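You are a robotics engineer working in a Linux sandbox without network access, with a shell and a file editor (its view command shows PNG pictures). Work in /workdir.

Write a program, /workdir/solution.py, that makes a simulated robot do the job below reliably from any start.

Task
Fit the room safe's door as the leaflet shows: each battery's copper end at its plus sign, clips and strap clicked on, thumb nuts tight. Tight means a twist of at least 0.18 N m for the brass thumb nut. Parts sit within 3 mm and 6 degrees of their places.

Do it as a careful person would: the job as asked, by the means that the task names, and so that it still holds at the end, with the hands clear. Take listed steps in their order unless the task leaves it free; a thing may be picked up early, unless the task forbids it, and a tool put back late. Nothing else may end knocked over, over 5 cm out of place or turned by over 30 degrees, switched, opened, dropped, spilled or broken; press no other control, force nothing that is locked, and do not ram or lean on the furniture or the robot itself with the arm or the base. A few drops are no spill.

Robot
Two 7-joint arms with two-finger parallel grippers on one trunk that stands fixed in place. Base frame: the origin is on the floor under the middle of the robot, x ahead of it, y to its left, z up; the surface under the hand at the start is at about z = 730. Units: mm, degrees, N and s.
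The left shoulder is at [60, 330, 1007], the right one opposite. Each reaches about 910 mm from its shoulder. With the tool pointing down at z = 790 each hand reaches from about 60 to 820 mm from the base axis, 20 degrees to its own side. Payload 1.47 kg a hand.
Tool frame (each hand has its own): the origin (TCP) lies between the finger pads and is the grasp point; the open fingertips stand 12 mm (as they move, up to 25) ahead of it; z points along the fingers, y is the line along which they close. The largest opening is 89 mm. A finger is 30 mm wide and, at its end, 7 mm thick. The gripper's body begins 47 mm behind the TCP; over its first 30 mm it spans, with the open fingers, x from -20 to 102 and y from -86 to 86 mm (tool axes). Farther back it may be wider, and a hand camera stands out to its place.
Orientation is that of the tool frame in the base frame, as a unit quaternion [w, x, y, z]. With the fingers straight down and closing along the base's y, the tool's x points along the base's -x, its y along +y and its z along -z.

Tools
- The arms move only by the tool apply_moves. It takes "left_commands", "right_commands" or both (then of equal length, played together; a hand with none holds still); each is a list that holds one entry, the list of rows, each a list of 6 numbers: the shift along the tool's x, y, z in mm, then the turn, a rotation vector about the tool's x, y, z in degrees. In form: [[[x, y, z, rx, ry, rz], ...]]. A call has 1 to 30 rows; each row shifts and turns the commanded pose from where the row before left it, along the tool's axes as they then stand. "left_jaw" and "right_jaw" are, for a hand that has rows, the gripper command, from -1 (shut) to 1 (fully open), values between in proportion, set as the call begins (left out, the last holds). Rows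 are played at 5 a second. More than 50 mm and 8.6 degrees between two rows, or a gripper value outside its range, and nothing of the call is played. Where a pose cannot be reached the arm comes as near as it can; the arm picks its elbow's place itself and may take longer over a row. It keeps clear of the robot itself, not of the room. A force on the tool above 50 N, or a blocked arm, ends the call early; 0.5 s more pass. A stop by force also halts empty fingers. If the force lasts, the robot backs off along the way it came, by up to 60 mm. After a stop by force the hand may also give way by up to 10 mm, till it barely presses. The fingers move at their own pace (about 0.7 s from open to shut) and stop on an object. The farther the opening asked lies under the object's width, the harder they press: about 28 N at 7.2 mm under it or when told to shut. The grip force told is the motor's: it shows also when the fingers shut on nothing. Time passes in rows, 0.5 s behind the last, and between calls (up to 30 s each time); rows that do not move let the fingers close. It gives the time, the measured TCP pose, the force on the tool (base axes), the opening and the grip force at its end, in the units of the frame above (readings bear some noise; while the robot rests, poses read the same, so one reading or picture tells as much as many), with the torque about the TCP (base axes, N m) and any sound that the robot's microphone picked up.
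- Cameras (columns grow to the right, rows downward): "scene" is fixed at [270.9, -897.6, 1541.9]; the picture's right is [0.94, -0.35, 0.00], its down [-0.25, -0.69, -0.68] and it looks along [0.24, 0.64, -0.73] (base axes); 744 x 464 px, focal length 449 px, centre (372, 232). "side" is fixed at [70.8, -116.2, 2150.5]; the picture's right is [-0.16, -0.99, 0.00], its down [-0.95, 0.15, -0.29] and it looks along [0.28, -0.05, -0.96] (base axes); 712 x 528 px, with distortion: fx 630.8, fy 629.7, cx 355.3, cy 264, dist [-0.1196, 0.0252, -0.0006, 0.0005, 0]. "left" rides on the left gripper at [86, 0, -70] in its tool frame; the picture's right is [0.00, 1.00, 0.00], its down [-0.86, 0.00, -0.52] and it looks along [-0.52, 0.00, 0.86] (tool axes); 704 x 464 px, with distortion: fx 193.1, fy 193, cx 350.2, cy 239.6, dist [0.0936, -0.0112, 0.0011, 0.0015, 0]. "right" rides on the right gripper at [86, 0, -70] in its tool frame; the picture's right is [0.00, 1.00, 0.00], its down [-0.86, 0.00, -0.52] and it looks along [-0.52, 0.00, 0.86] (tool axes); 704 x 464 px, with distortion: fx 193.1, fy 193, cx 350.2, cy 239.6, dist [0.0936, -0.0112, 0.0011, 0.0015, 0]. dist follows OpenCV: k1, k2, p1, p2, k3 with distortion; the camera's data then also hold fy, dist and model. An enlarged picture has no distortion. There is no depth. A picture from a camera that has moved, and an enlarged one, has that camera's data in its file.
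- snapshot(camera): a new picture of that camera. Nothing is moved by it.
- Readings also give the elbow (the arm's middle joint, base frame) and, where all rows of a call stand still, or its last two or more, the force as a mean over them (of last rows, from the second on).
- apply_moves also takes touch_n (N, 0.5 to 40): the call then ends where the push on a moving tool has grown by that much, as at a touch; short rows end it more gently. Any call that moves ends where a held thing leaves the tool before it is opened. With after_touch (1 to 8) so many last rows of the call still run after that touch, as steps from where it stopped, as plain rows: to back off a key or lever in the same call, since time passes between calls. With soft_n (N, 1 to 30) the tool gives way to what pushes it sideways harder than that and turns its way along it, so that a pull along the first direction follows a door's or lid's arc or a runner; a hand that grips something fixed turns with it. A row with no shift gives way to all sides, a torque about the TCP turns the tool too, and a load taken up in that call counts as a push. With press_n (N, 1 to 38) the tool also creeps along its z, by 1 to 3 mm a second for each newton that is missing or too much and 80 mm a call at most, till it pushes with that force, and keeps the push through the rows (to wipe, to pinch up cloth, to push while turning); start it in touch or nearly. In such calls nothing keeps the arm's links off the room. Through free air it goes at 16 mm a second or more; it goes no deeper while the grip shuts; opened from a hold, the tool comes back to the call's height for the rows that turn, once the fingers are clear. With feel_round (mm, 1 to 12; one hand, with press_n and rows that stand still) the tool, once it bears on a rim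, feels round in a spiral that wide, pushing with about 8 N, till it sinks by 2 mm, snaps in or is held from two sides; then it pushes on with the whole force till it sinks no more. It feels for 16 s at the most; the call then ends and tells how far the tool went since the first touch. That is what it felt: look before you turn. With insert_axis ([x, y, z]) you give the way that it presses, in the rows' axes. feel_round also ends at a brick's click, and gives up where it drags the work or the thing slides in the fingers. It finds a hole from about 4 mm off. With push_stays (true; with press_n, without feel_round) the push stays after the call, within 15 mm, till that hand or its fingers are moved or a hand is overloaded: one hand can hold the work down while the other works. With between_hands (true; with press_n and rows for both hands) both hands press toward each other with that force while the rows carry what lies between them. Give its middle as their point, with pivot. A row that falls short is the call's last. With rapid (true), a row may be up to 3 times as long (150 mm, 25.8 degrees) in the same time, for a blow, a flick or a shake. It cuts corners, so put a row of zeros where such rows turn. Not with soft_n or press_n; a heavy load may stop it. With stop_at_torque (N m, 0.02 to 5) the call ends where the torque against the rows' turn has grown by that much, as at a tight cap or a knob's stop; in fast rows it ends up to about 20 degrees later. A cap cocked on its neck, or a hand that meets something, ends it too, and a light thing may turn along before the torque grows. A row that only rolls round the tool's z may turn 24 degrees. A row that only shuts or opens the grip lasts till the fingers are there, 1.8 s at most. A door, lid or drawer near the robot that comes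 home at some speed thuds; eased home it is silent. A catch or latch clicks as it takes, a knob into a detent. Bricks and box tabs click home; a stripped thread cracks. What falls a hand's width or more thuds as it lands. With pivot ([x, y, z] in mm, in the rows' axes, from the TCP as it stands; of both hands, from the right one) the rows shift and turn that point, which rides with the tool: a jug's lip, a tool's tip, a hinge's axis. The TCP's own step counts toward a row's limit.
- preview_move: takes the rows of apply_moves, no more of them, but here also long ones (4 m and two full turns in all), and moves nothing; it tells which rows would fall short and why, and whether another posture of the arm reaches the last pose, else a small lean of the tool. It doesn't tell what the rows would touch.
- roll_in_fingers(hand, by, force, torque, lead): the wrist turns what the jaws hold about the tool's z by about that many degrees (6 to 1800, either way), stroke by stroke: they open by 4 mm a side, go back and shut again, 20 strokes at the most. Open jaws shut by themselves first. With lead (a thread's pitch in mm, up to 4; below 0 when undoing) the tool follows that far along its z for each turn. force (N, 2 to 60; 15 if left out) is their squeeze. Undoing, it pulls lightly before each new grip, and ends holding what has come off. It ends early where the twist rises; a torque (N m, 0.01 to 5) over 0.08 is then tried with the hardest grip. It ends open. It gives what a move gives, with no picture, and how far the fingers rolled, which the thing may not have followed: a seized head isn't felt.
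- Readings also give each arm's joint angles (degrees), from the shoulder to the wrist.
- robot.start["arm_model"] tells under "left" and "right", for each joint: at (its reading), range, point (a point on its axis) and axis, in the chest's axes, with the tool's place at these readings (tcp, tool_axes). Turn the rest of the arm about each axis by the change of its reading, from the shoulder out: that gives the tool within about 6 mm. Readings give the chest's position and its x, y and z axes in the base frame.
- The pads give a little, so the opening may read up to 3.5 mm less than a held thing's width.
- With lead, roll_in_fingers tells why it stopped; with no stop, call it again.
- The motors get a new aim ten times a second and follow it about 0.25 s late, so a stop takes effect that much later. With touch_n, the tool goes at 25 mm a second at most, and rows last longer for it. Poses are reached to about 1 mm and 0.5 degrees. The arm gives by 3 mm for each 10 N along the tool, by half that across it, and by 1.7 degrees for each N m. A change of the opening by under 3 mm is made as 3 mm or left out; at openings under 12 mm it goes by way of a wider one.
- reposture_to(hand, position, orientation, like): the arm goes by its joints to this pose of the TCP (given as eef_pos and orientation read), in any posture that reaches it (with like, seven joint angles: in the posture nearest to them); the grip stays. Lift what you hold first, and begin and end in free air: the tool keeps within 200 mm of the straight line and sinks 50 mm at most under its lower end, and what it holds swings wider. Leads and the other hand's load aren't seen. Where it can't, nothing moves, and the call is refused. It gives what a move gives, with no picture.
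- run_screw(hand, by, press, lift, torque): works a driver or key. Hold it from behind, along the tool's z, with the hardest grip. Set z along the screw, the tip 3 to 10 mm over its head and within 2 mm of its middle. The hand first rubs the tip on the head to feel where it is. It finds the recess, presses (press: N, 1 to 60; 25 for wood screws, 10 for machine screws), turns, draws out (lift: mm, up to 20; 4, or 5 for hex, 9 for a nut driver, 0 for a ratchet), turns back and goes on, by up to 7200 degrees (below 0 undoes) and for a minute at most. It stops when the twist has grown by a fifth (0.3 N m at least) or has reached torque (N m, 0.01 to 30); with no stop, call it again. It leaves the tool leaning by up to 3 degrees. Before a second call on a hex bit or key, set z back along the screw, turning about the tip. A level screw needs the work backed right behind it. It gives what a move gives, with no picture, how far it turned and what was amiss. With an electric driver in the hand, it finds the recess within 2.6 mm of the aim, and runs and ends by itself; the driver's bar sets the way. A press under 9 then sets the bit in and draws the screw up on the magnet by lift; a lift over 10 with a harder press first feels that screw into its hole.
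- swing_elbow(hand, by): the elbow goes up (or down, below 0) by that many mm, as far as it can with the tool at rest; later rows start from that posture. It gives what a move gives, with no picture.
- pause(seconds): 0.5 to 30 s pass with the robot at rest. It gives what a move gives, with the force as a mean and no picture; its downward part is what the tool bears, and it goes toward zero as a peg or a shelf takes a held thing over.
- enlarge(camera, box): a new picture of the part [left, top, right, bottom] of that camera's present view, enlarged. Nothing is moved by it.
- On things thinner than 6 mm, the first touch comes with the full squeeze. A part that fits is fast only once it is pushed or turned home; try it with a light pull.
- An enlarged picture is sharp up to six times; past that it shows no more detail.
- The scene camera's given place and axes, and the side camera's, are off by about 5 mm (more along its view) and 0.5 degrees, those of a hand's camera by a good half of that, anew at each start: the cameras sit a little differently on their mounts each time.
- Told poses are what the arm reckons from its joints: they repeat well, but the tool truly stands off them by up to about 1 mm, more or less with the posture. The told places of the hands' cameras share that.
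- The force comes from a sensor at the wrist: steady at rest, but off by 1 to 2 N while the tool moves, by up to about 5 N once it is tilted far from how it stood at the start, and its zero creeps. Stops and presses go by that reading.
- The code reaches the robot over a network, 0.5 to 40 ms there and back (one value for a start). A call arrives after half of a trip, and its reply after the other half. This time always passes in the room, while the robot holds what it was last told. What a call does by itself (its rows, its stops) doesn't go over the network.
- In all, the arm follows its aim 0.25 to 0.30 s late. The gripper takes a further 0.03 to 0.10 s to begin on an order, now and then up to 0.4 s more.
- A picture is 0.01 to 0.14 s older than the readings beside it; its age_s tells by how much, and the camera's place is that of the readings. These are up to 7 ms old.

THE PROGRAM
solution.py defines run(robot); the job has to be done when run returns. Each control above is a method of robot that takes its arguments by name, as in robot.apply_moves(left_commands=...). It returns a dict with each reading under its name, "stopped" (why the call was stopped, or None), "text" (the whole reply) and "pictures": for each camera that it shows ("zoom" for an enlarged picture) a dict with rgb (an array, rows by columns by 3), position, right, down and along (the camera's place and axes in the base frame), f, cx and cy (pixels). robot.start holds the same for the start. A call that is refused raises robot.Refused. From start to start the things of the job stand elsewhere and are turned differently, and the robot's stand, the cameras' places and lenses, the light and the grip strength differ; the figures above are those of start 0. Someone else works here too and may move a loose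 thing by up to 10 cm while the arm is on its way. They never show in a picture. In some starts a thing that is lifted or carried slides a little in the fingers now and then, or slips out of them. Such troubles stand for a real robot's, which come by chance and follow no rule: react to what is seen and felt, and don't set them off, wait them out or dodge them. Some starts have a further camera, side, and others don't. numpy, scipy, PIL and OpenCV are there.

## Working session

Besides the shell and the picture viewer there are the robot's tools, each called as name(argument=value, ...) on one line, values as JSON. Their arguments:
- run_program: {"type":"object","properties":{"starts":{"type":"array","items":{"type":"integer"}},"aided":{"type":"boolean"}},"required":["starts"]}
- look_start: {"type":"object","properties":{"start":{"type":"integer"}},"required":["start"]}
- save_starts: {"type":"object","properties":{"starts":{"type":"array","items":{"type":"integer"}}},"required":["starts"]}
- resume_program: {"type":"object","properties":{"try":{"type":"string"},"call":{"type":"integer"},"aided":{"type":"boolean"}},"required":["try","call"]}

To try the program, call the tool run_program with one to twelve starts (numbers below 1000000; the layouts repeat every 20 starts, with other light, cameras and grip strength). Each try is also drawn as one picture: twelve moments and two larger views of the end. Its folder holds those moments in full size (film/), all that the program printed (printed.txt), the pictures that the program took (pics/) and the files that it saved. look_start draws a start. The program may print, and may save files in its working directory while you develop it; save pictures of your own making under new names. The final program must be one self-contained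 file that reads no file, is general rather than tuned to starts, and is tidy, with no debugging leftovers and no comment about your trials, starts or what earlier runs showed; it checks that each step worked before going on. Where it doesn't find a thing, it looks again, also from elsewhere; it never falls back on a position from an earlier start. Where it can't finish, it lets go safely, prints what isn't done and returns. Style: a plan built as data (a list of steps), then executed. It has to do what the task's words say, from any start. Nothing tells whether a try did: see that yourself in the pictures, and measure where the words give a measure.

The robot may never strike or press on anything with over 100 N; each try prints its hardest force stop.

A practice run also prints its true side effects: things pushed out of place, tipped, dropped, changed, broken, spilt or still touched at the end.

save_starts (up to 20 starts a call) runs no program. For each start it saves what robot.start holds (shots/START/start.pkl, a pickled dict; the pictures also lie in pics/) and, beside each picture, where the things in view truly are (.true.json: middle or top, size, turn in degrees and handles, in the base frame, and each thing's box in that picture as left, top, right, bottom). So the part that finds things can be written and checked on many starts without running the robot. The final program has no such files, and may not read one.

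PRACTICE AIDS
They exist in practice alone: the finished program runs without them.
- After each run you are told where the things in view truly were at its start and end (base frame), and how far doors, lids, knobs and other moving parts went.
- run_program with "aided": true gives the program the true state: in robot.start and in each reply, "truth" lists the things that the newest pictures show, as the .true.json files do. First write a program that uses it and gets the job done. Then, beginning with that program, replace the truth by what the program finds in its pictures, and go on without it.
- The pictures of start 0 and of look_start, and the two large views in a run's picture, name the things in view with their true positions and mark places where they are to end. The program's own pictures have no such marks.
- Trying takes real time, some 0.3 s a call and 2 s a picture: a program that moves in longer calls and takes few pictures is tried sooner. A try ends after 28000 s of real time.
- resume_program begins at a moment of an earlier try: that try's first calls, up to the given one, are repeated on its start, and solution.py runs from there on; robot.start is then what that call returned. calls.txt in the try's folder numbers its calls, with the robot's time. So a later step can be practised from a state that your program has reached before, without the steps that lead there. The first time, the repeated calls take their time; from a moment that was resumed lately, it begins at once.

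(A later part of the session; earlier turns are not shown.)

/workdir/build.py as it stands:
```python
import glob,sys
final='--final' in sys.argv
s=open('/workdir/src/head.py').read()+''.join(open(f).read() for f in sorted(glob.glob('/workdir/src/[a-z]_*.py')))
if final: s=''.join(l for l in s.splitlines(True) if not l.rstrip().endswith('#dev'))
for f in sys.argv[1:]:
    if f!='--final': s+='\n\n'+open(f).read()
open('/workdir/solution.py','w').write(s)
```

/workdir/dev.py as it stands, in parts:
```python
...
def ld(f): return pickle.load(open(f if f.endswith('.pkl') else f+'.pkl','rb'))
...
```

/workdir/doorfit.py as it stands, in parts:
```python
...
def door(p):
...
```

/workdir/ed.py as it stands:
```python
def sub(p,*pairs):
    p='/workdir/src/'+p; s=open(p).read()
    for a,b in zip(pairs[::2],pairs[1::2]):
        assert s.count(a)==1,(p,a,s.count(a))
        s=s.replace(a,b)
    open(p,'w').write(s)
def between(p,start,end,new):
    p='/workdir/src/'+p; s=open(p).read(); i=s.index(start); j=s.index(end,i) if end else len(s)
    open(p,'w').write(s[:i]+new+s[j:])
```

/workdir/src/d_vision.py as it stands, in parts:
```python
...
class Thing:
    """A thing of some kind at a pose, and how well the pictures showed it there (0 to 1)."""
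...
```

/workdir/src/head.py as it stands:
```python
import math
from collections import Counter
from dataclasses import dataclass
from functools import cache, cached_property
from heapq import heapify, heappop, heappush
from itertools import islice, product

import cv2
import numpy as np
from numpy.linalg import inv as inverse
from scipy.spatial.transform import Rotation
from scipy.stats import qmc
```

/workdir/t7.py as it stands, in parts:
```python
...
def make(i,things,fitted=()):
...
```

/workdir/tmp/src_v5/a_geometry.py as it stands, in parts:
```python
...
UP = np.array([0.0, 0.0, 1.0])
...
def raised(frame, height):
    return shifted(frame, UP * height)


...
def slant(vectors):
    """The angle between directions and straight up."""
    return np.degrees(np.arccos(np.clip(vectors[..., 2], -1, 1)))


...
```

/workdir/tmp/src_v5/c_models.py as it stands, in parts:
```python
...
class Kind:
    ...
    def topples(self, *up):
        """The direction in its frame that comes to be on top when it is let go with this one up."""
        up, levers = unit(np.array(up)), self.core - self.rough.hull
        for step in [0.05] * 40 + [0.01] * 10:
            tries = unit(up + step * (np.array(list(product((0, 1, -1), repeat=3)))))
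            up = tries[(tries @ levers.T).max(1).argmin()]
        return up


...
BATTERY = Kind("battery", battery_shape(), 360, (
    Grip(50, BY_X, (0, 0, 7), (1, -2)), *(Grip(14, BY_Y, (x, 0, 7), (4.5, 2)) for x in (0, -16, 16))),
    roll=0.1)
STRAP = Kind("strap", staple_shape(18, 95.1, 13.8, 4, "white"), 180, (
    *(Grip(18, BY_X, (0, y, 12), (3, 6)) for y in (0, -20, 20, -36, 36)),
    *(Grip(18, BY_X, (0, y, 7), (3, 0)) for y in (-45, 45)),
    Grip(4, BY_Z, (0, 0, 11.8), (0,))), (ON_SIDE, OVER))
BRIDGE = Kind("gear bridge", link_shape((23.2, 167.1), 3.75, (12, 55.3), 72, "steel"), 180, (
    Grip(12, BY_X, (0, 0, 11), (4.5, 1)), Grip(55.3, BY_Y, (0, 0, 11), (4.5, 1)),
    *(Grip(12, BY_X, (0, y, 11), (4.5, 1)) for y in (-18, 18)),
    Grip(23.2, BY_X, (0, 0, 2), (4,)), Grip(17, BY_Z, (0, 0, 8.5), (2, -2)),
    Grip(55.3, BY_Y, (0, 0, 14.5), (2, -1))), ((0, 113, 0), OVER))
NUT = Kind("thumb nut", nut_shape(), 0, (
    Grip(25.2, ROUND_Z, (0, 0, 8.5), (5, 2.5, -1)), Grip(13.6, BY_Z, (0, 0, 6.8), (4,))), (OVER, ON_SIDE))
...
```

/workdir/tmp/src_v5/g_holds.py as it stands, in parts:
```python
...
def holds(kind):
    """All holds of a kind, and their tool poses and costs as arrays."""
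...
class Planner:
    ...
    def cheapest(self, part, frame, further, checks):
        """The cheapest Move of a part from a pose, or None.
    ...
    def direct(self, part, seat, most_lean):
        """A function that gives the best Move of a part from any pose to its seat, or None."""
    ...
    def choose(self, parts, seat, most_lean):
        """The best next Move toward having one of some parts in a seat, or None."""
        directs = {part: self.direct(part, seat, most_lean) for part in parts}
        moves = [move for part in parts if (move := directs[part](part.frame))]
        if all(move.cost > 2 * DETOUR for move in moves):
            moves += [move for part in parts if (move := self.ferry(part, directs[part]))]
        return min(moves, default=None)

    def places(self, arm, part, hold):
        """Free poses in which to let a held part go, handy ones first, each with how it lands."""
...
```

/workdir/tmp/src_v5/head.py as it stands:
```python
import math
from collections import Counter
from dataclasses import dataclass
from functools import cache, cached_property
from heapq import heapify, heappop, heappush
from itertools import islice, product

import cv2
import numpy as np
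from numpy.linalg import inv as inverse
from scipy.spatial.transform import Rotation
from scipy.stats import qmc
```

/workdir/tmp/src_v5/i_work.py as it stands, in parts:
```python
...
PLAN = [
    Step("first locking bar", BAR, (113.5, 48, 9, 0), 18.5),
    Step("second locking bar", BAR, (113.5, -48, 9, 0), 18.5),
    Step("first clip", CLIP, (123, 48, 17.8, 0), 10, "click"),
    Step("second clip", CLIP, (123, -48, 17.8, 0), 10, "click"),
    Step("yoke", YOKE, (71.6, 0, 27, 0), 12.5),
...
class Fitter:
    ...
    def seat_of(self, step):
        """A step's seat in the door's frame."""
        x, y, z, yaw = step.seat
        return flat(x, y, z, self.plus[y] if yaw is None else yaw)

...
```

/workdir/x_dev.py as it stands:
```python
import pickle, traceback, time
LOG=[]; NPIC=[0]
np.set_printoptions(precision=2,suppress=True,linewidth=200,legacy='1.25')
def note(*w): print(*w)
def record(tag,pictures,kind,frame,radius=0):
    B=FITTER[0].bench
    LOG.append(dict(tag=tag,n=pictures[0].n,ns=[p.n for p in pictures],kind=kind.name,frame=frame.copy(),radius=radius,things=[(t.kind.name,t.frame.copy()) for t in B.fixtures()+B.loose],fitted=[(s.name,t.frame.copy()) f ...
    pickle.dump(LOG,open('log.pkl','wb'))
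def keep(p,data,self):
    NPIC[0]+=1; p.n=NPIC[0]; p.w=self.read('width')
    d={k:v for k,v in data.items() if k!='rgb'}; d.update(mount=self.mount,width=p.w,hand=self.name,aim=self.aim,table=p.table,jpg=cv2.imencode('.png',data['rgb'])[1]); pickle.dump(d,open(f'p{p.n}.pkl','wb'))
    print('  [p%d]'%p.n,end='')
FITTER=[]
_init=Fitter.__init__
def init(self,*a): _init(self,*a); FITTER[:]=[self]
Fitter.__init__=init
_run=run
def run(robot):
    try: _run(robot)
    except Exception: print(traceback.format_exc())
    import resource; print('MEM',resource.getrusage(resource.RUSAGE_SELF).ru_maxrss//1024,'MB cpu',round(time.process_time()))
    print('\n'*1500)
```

```bash
cd /workdir && cat > t12.py <<'E'
from t7 import *
Bs=ld('tmp/benches.pkl')
i=int(sys.argv[1]); f=make(i,Bs[i]); B=f.bench; P=f.planner
for a in f.arms: a.aim=a.berth
B.loose=[p for p in B.loose if p.kind in (BATTERY,STRAP,BRIDGE,NUT)]
for s in PLAN[:10]: B.fitted[s]=Thing(s.kind,B.door.frame@f.seat_of(s))
for s in PLAN[10:14]:
    seat=raised(B.door.frame@f.seat_of(s),s.stand); parts=[p for p in B.loose if p.kind is s.kind]
    m=P.choose(parts,seat,30)
    if m and m.to_seat: B.loose.remove(m.part); B.fitted[s]=Thing(s.kind,B.door.frame@f.seat_of(s)); continue
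    print(s.name,m)
    for p in parts:
        print(p.middle,p.tilt)
        lean=slant(-holds(p.kind)[1][:,:3,2])
        m=P.cheapest(p,p.frame,lambda a:lean*0,[lambda m:0])
        print(m and (m.arm.name,m.cost,m.hold.width,m.hold.lean,m.play,m.hold.release))
        if m:
            pl=list(islice(P.places(m.arm,p,m.hold),20)); print(len(pl))
            d=P.direct(p,seat,30)
            print([(l[:2,3].round(),bool(d(l))) for _,l in pl])
    break
E
OMP_NUM_THREADS=1 python t12.py 7;  OMP_NUM_THREADS=1 python t12.py 0
```

```text
battery 4 None
[ 592.94 -102.14  737.1 ] 0.00024226570021702474
('left', np.float64(17.88176602967556), 50, 19.999999999999993, 14, Release(frame=array([[ 1.  ,  0.  ,  0.  ,  0.1 ],
       [ 0.  ,  0.97, -0.26,  1.81],
       [ 0.  ,  0.26,  0.97,  0.  ],
       [ 0.  ,  0.  ,  0.  ,  1.  ]]), up=array([0.  , 0.26, 0.97]), cost=np.float64(45.09152720050115)))
20
[(array([495., -96.]), True), (array([475., -96.]), True), (array([455., -96.]), True), (array([534.,  44.]), True), (array([414., -76.]), True), (array([414., -56.]), True), (array([414., -36.]), True), (array([514.,  64.]), True), (array([494.,  64.]), True), (array([394., -76.]), True), (array([515.,  44.]), True), (array([414.,   4.]), True), (array([474.,  64.]), True), (array([434.,  44.]), True), (array([414.,  24.]), True), (array([454.,  64.]), True), (array([433.,  42.]), True), (array([354., -96.]), True), (array([354., -76.]), True), (array([354., -56.]), True)]
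battery 3 None
[743.4  126.6  736.96] 0.004882054718492492
('left', np.float64(12.922197934775996), 50, 0.0, 14, Release(frame=array([[1. , 0. , 0. , 0.1],
       [0. , 1. , 0. , 0. ],
       [0. , 0. , 1. , 0. ],
       [0. , 0. , 0. , 1. ]]), up=array([0.  , 0.26, 0.97]), cost=np.float64(59.73531371275451)))
20
[(array([535.,  30.]), True), (array([535.,  10.]), True), (array([495.,  70.]), True), (array([515., -10.]), True), (array([515.,  70.]), True), (array([475.,  90.]), True), (array([475.,  70.]), True), (array([475.,  50.]), True), (array([495., -10.]), True), (array([475.,  30.]), True), (array([475., -10.]), True), (array([435., 130.]), True), (array([455., -10.]), True), (array([435., 130.]), True), (array([415., 110.]), True), (array([415.,  90.]), True), (array([415.,  50.]), True), (array([415.,  30.]), True), (array([415., -10.]), True), (array([415., -30.]), True)]
[634.68  16.61 743.  ] 0.017716595864251464
('left', np.float64(12.49118337909031), 14, 0.0, 9, Release(frame=array([[1. , 0. , 0. , 0.1],
       [0. , 1. , 0. , 0. ],
       [0. , 0. , 1. , 0. ],
       [0. , 0. , 0. , 1. ]]), up=array([0.  , 0.26, 0.97]), cost=np.float64(59.73531371275451)))
20
[(array([535.,  10.]), False), (array([535.,  30.]), False), (array([495.,  70.]), False), (array([475.,  10.]), False), (array([475., -10.]), False), (array([475.,  30.]), False), (array([495.,  70.]), True), (array([495., -10.]), True), (array([475.,  70.]), False), (array([455., -10.]), False), (array([475.,  90.]), False), (array([495., -10.]), True), (array([455., -70.]), False), (array([455., -90.]), False), (array([415.,  10.]), False), (array([415., -10.]), False), (array([415.,  30.]), False), (array([415., -30.]), False), (array([415.,  70.]), False), (array([ 455., -130.]), False)]
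```

```bash
cd /workdir && python - <<'E'
import ed
ed.sub('c_models.py',"""            up = tries[(tries @ levers.T).max(1).argmin()]
        return up
""","""            up = tries[(tries @ levers.T).max(1).argmin()]
        return up if self.falls else UP
""")
E
export OMP_NUM_THREADS=1; (timeout 550 python t7.py 0 7 13 100 101 102 103 104 105 106 107 108 109 > tmp/a.txt 2>&1 &) ; timeout 550 python t7.py 15 17 18 110 111 112 113 114 115 116 117 118 119 > tmp/b.txt 2>&1; sleep 25; cat tmp/a.txt tmp/b.txt | awk '{printf "%s %s ", $1,$2; for(i=3;i<=NF;i++) if ($i ~ /NO|\[|!|\/[1-9][0-9]\/|s\)/) printf "%s ", $i; print ""}'
```

```text
0 9s yoke:r38/10/14~ battery:[l25/0/9]r0/0/14 battery:[l26/0/14]r1/0/14 strap:[l14/0/14]r1/0/14 
7 6s motor:r31/10/14~ battery:[l43/19/14 nut:[r30/10/14~]r0/0/14~ 
13 6s battery:[l21/0/14]r4/0/14 battery:[l58/29/14]r3/0/14 strap:[l16/0/14]r3/0/14 
100 17s yoke:r30/10/14~ board:[l17/0/14]r4/0/14 battery:[l14/0/14]r1/0/14(6s) battery:[l21/0/9]r1/0/14 battery:[l24/0/9]r0/0/14 strap:[l14/0/14]r1/0/14 
101 2s 
102 1s 
103 1s 
104 2s nut:[r30/10/14]r0/0/14 
105 7s bar:r27/10/14~ gear:[l17/0/14]r0/0/14 battery:r19/10/14 
106 2s 
107 7s motor:[r44/19/9]r2/0/14 battery:[r37/19/14]r0/0/14 nut:[r30/10/14]r0/0/14~ 
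108 1s battery:r22/10/14 
109 2s battery:[l33/10/14~]r2/0/14 
15 4s board:[l39/10/14]l3/0/14 battery:[r44/10/14]r2/0/14 
17 5s motor:[l14/0/14]r1/0/14 battery:[r41/0/14~]r3/0/14 
18 3s battery:[l70/29/14~]r14/0/14 
110 2s battery:NOFERRY[724. 28.][ 
111 2s nut:[r70/29/9]r16/0/14 
112 5s gear:[l12/0/14]r0/0/14 battery:r19/10/14 
113 7s battery:[l30/0/14~]r4/0/14 strap:[l17/0/14]r3/0/14 nut:[r46/19/14]r0/0/14 
114 5s battery:l22/10/14~ nut:[r32/10/14~]r0/0/14 
115 4s battery:[r26/0/14]r1/0/14 
116 7s bar:NOFERRY[ -520.][ barrel:l15/10/14 battery:[l42/10/14]l3/0/14 nut:[r17/0/14]r0/0/14 
117 6s motor:[l14/0/14]r1/0/14 battery:[r20/0/14]r3/0/14 
118 2s nut:[r46/19/14]r0/0/14 
119 1s 
```

```bash
cd /workdir && grep -h -o "[a-z]*:NOFERRY[^]]*\][^]]*\]" tmp/a.txt tmp/b.txt; grep -h -o "battery:\[l43[^ ]* [^ ]*" tmp/a.txt; python build.py x_dev.py x_tumble.py
```

```text
battery:NOFERRY[724.  28.][ 25. 271.]
bar:NOFERRY[ 705. -520.][  55. -256.]
battery:[l43/19/14 SHORT2]r1/0/14
```

run_program(starts=[0,1,2,3])

```text
start 0: the program ran to its end; ended at 846 s after 331 calls; force stops 0; side effects: none; picture: runs/018_start0/film.png
truly, at the start (base frame, mm): safe door middle [603.0, -200.0, 750.0], turned 95.0 degrees; locking bar middle [407.0, -270.0, 745.0], turned -63.0 degrees; locking bar middle [434.0, -426.0, 745.0], turned 65.0 degrees; yoke middle [809.0, -483.0, 738.0], turned -15.0 degrees; large gear middle [415.0, 87.0, 738.0], turned -26.0 degrees; small gear middle [510.0, 1.0, 738.0], turned 5.0 degrees; worm motor middle [435.0, 175.0, 740.0], turned -50.0 degrees; circuit board middle [524.0, 225.0, 739.0], turned 68.0 degrees; key barrel middle [452.0, -67.0, 743.0], turned 34.0 degrees; double-a battery middle [604.0,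 15.0, 743.0], turned -87.0 degrees; double-a battery middle [637.0, 17.0, 743.0], turned -87.0 degrees; double-a battery middle [508.0, 101.0, 737.0], turned -3.0 degrees; double-a battery middle [745.0, 127.0, 737.0], turned -19.0 degrees; gear bridge middle [587.0, -561.0, 738.0], turned 67.0 degrees; guide clip middle [436.0, -540.0, 737.0], turned 1.0 degrees; guide clip middle [523.0, -659.0, 737.0], turned -106.0 degrees
truly, at the end (base frame, mm): safe door middle [603.0, -200.0, 750.0], turned 95.0 degrees; locking bar middle [545.0, -86.0, 754.0], turned 95.0 degrees; locking bar middle [434.0, -426.0, 745.0], turned 65.0 degrees; yoke middle [809.0, -483.0, 738.0], turned -15.0 degrees; large gear middle [415.0, 87.0, 738.0], turned -26.0 degrees; small gear middle [495.0, 17.0, 738.0], turned 2.0 degrees; worm motor middle [435.0, 175.0, 740.0], turned -50.0 degrees; circuit board middle [524.0, 225.0, 739.0], turned 68.0 degrees; key barrel middle [535.0, -252.0, 748.0], turned 22.0 degrees; double-a battery middle [604.0, 15.0, 743.0], turned -87.0 degrees; double-a battery middle [637.0, 17.0, 743.0], turned -87.0 degrees; double-a battery middle [508.0, 101.0, 737.0], turned -3.0 degrees; double-a battery middle [745.0, 127.0, 737.0], turned -19.0 degrees; gear bridge middle [587.0, -561.0, 738.0], turned 67.0 degrees; guide clip middle [544.0, -76.0, 755.0], turned 95.0 degrees; guide clip middle [523.0, -659.0, 737.0], turned -106.0 degrees
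 0.7] 
  push 18 [ 0.1 -0.1 -0.1] [-1.5, -0.2, 0.7] 
  push 21 [ 0.1 -0.2 -0.1] [-1.3, -0.2, 0.8] 
  push 24 [ 0.1 -0.4 -1.2] [0.9, -0.1, -0.7] heard: snap
  pull stopped in row 3 (right hand): the force on the tool changed by as much as was asked; the commanded pose now lies on the row's line, as far along as the tool got [0. 0. 0.] [1.1, 0.0, -1.4] heard: snap
  [p106]  door 0.79 [-0.21  0.14 -0.38] [-0.02  0.02  0.01] 729.26
  seated 0.9 [ 0.06 -0.13  1.22] [-0.27 -0.02 -0.1 ]
  [p107]  [p108]  door 0.82 [-0.47 -0.25 -0.04] [-0.01  0.02 -0.03] 729.26
  seated 0.65 [-0.32  0.06  0.21] [ 0.53 -0.09  0.14]
  door 0.82 [-0.01 -0.    0.02] [-0.    0.02 -0.  ] 729.25
  seated 0.69 [ 0.07 -0.73  1.02] [ 0.06 -0.39 -0.07]
  door 0.79 [ 0.25  0.07 -0.17] [-0.01  0.03  0.02] 729.05
  seated 0.79 [ 0.04 -0.05 -0.17] [-0.37  0.26  0.  ]
  door 0.79 [ 0.01  0.01 -0.06] [-0.01  0.02  0.  ] 729.03
  seated 0.89 [-0.03  0.08  1.2 ] [-0.32  0.7   0.05]
The safe's door is fitted.
MEM 300 MB cpu 441

start 1: the program ran to its end; ended at 836 s after 309 calls; force stops 0; side effects: none; picture: runs/018_start1/film.png
truly, at the start (base frame, mm): safe door middle [437.0, -167.0, 750.0], turned -177.0 degrees; locking bar middle [319.0, -688.0, 745.0], turned 151.0 degrees; locking bar middle [412.0, -310.0, 745.0], turned -174.0 degrees; yoke middle [491.0, -545.0, 738.0], turned 50.0 degrees; large gear middle [318.0, 123.0, 738.0], turned 152.0 degrees; small gear middle [414.0, 108.0, 738.0], turned 50.0 degrees; worm motor middle [350.0, 232.0, 740.0], turned 110.0 degrees; circuit board middle [476.0, 238.0, 739.0], turned 91.0 degrees; key barrel middle [388.0, 160.0, 743.0], turned 73.0 degrees; double-a battery middle [354.0, -7.0, 737.0], turned -84.0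 degrees; double-a battery middle [413.0, 30.0, 737.0], turned 141.0 degrees; double-a battery middle [662.0, 67.0, 737.0], turned -63.0 degrees; double-a battery middle [503.0, -22.0, 737.0], turned -33.0 degrees; gear bridge middle [529.0, -380.0, 738.0], turned -89.0 degrees; guide clip middle [334.0, -499.0, 737.0], turned 119.0 degrees; guide clip middle [484.0, -646.0, 737.0], turned -97.0 degrees
truly, at the end (base frame, mm): safe door middle [436.0, -167.0, 750.0], turned -177.0 degrees; locking bar middle [319.0, -688.0, 745.0], turned 151.0 degrees; locking bar middle [320.0, -221.0, 754.0], turned -177.0 degrees; yoke middle [491.0, -545.0, 738.0], turned 50.0 degrees; large gear middle [318.0, 123.0, 738.0], turned 152.0 degrees; small gear middle [414.0, 108.0, 738.0], turned 50.0 degrees; worm motor middle [441.0, -201.0, 745.0], turned -177.0 degrees; circuit board middle [476.0, 238.0, 739.0], turned 91.0 degrees; key barrel middle [388.0, 160.0, 743.0], turned 73.0 degrees; double-a battery middle [354.0, -7.0, 737.0], turned -84.0 degrees; double-a battery middle [413.0, 30.0, 737.0], turned 141.0 degrees; double-a battery middle [662.0, 67.0, 737.0], turned -63.0 degrees; double-a battery middle [503.0, -22.0, 737.0], turned -33.0 degrees; gear bridge middle [411.0, -167.0, 765.0], turned 3.0 degrees; guide clip middle [310.0, -221.0, 755.0], turned 3.0 degrees; guide clip middle [484.0, -646.0, 737.0], turned -97.0 degrees
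] [0.6, 0.4, 13.8, 150.3, -1.6, 29.5, 153.3] 
  roll None 900.0 [414.0, -239.9, 789.1] [7.5, 0.9, 6.9, 150.4, -0.9, 28.7, 152.9] 
  roll the twist at the wrist rose to the torque asked for 245.0 [415.4, -239.5, 787.2] [5.9, 1.7, 8.4, 149.8, -1.4, 29.0, -9.4] 
  [p95]  door 0.69 [0.1  0.25 0.27] [-0.    0.02 -0.2 ] 728.93
  seated 0.58 [-0.02  0.06  0.48] [ 0.12  0.18 -0.  ]
  [p96]  [p97]  door 0.79 [-0.45  0.43  0.2 ] [-0.01  0.06 -0.07] 729.11
  seated 0.61 [ 0.41 -0.09  0.5 ] [ 0.04 -0.07  0.44]
  door 0.81 [-0.01 -0.    0.08] [-0.01  0.05  0.  ] 729.13
  seated 0.57 [-0.25 -0.04  0.51] [-0.03 -0.23 -0.95]
  door 0.72 [ 0.06 -0.65  0.3 ] [ 0.    0.03 -0.01] 729.38
  seated 0.63 [-0.03 -0.29  0.4 ] [ 0.13 -0.77  0.68]
  door 0.79 [-0.07  0.65 -0.24] [-0.02  0.05 -0.  ] 729.19
  seated 0.87 [-0.03 -0.58  2.15] [ 0.41  0.68 -0.34]
  door 0.81 [ 0.   -0.    0.01] [-0.01  0.05  0.01] 729.14
  seated 0.74 [0.33 0.1  0.47] [ 0.18 -0.29 -0.  ]
The safe's door is fitted.
MEM 300 MB cpu 313

start 2: the program ran to its end; ended at 405 s after 195 calls; force stops 0; side effects: none; picture: runs/018_start2/film.png
truly, at the start (base frame, mm): safe door middle [468.0, -217.0, 750.0], turned -99.0 degrees; locking bar middle [477.0, -497.0, 745.0], turned -70.0 degrees; locking bar middle [411.0, -502.0, 745.0], turned -107.0 degrees; yoke middle [735.0, -559.0, 738.0], turned 151.0 degrees; large gear middle [368.0, 243.0, 738.0], turned 5.0 degrees; small gear middle [372.0, -8.0, 738.0], turned 152.0 degrees; worm motor middle [668.0, -118.0, 740.0], turned 82.0 degrees; circuit board middle [451.0, 211.0, 739.0], turned 13.0 degrees; key barrel middle [395.0, 86.0, 743.0], turned -55.0 degrees; double-a battery middle [561.0, 118.0, 737.0], turned -163.0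 degrees; double-a battery middle [449.0, 32.0, 737.0], turned 0.0 degrees; double-a battery middle [589.0, 53.0, 743.0], turned -90.0 degrees; double-a battery middle [631.0, -35.0, 737.0], turned 8.0 degrees; gear bridge middle [537.0, -533.0, 738.0], turned -3.0 degrees; guide clip middle [339.0, -564.0, 737.0], turned -174.0 degrees; guide clip middle [449.0, -598.0, 737.0], turned 49.0 degrees
truly, at the end (base frame, mm): safe door middle [468.0, -217.0, 750.0], turned -99.0 degrees; locking bar middle [497.0, -341.0, 754.0], turned -99.0 degrees; locking bar middle [402.0, -328.0, 754.0], turned -99.0 degrees; yoke middle [456.0, -293.0, 765.0], turned 81.0 degrees; large gear middle [368.0, 243.0, 738.0], turned 5.0 degrees; small gear middle [431.0, -237.0, 745.0], turned 116.0 degrees; worm motor middle [668.0, -118.0, 740.0], turned 82.0 degrees; circuit board middle [451.0, 211.0, 739.0], turned 13.0 degrees; key barrel middle [395.0, 86.0, 743.0], turned -55.0 degrees; double-a battery middle [561.0, 118.0, 737.0], turned -163.0 degrees; double-a battery middle [449.0, 32.0, 737.0], turned 0.0 degrees; double-a battery middle [589.0, 53.0, 743.0], turned -90.0 degrees; double-a battery middle [631.0, -35.0, 737.0], turned 8.0 degrees; gear bridge middle [537.0, -533.0, 738.0], turned -3.0 degrees; guide clip middle [339.0, -564.0, 737.0], turned -174.0 degrees; guide clip middle [449.0, -598.0, 737.0], turned 49.0 degrees
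 18 [ 0.3 -0.3 -1. ] [-0.1, -0.4, 0.4] heard: snap
  pull stopped in row 2 (right hand): the force on the tool changed by as much as was asked; the commanded pose now lies on the row's line, as far along as the tool got [0. 0. 0.] [0.4, -0.4, 0.1] heard: snap
  [p61]  door 0.79 [0.35 0.24 0.41] [ 0.01 -0.1  -0.01] 729.27
  seated 0.83 [-0.15  0.06  0.79] [-0.8  -0.16 -0.3 ]
  [p62]  [p63]  door 0.82 [ 0.29  0.12 -0.65] [ 0.02 -0.09  0.07] 728.44
  seated 0.78 [-0.59 -0.35 -0.36] [ 0.38 -1.18  0.11]
  door 0.83 [-0.01 -0.01 -0.21] [ 0.01 -0.08  0.01] 728.36
  seated 0.47 [ 1.    0.99 -0.34] [ 0.26 -0.37  1.85]
  door 0.82 [-0.   -0.   -0.13] [ 0.01 -0.08  0.  ] 728.35
  seated 0.88 [-0.17  0.09  0.59] [ 0.17 -0.43  0.19]
  door 0.82 [ 0.   -0.   -0.11] [ 0.   -0.08  0.  ] 728.34
  seated 0.55 [ 0.33 -0.07  0.18] [-0.06  0.09  0.66]
  door 0.83 [0.52 0.74 0.36] [ 0.03 -0.04  0.04] 728.81
  seated 0.99 [-0.14 -0.28  0.05] [ 0.03 -0.06 -0.35]
The safe's door is fitted.
MEM 287 MB cpu 166

start 3: the program ran to its end; ended at 952 s after 427 calls; force stops 0; side effects: none; picture: runs/018_start3/film.png
truly, at the start (base frame, mm): safe door middle [443.0, -259.0, 750.0], turned -90.0 degrees; locking bar middle [315.0, -515.0, 745.0], turned -64.0 degrees; locking bar middle [453.0, -740.0, 745.0], turned -70.0 degrees; yoke middle [444.0, -513.0, 738.0], turned 179.0 degrees; large gear middle [290.0, -128.0, 738.0], turned 75.0 degrees; small gear middle [573.0, -221.0, 738.0], turned 91.0 degrees; worm motor middle [292.0, -198.0, 740.0], turned -7.0 degrees; circuit board middle [392.0, 111.0, 739.0], turned -55.0 degrees; key barrel middle [395.0, -27.0, 743.0], turned -13.0 degrees; double-a battery middle [476.0, 9.0, 743.0], turned -92.0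 degrees; double-a battery middle [509.0, 8.0, 743.0], turned -92.0 degrees; double-a battery middle [592.0, -78.0, 737.0], turned 63.0 degrees; double-a battery middle [645.0, 25.0, 737.0], turned -105.0 degrees; gear bridge middle [623.0, -676.0, 738.0], turned 67.0 degrees; guide clip middle [292.0, -603.0, 737.0], turned 80.0 degrees; guide clip middle [354.0, -635.0, 737.0], turned 14.0 degrees
truly, at the end (base frame, mm): safe door middle [443.0, -259.0, 750.0], turned -90.0 degrees; locking bar middle [315.0, -515.0, 745.0], turned -64.0 degrees; locking bar middle [491.0, -379.0, 754.0], turned -90.0 degrees; yoke middle [444.0, -513.0, 738.0], turned 179.0 degrees; large gear middle [290.0, -128.0, 738.0], turned 75.0 degrees; small gear middle [573.0, -221.0, 738.0], turned 91.0 degrees; worm motor middle [292.0, -198.0, 740.0], turned -7.0 degrees; circuit board middle [402.0, 87.0, 739.0], turned 128.0 degrees; key barrel middle [515.0, -213.0, 748.0], turned -67.0 degrees; double-a battery middle [476.0, 9.0, 743.0], turned -92.0 degrees; double-a battery middle [509.0, 8.0, 743.0], turned -92.0 degrees; double-a battery middle [592.0, -78.0, 737.0], turned 63.0 degrees; double-a battery middle [645.0, 25.0, 737.0], turned -105.0 degrees; gear bridge middle [444.0, -285.0, 765.0], turned -90.0 degrees; guide clip middle [388.0, -570.0, 737.0], turned 135.0 degrees; guide clip middle [354.0, -635.0, 737.0], turned 14.0 degrees
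18] [0.01 0.02 0.02]
  grip 12 14 11.9 24.5 [0.2, 0.4, 0.5] [-51.3, 41.5, 18.8, 95.2, -17.3, 46.1, 20.3]
  [p137]  held 0.68 moved [-0.03 -0.53 -0.1 ] [-0.2  -0.02  0.02]
  [p138]  load 0.76 0.77 0.8 0 [0. 0. 0.] [-0.  0. -0.] 11.9
  door 0.74 [ 0.39 -0.54 -0.16] [0.01 0.04 0.01] 729.88
  line 14.4
  [p139]  load 0.75 0.78 0.8 0 [0. 0. 0.] [-0. -0. -0.] 11.9
  door 0.75 [ 0.13 -0.11  0.05] [0.03 0.06 0.04] 729.9
  line 0.6
  down [ 1.49 -0.26  0.56] [-0.1, 0.9, -0.1] 
  [p140]  door 0.76 [-0.21  0.17  0.01] [ 0.03  0.04 -0.02] 729.89
  seated 0.72 [-0.58 -1.04  1.43] [-0.78 -0.51  0.16]
  [p141]  [p142]  door 0.8 [ 0.3   0.09 -0.07] [ 0.03 -0.01 -0.04] 729.82
  seated 0.75 [ 1.04 -0.17  0.04] [-0.29 -0.24 -0.43]
  door 0.75 [-0.05 -0.16  0.14] [ 0.01  0.08 -0.01] 729.97
  seated 0.71 [ 0.13  0.32 -0.64] [-0.2   0.78  0.  ]
  door 0.8 [ 0.06  0.16 -0.24] [ 0.03 -0.01  0.  ] 729.86
  seated 0.75 [0.43 1.04 1.42] [-0.71 -0.37  0.22]
Not done: first clip, circuit board
MEM 304 MB cpu 443
```

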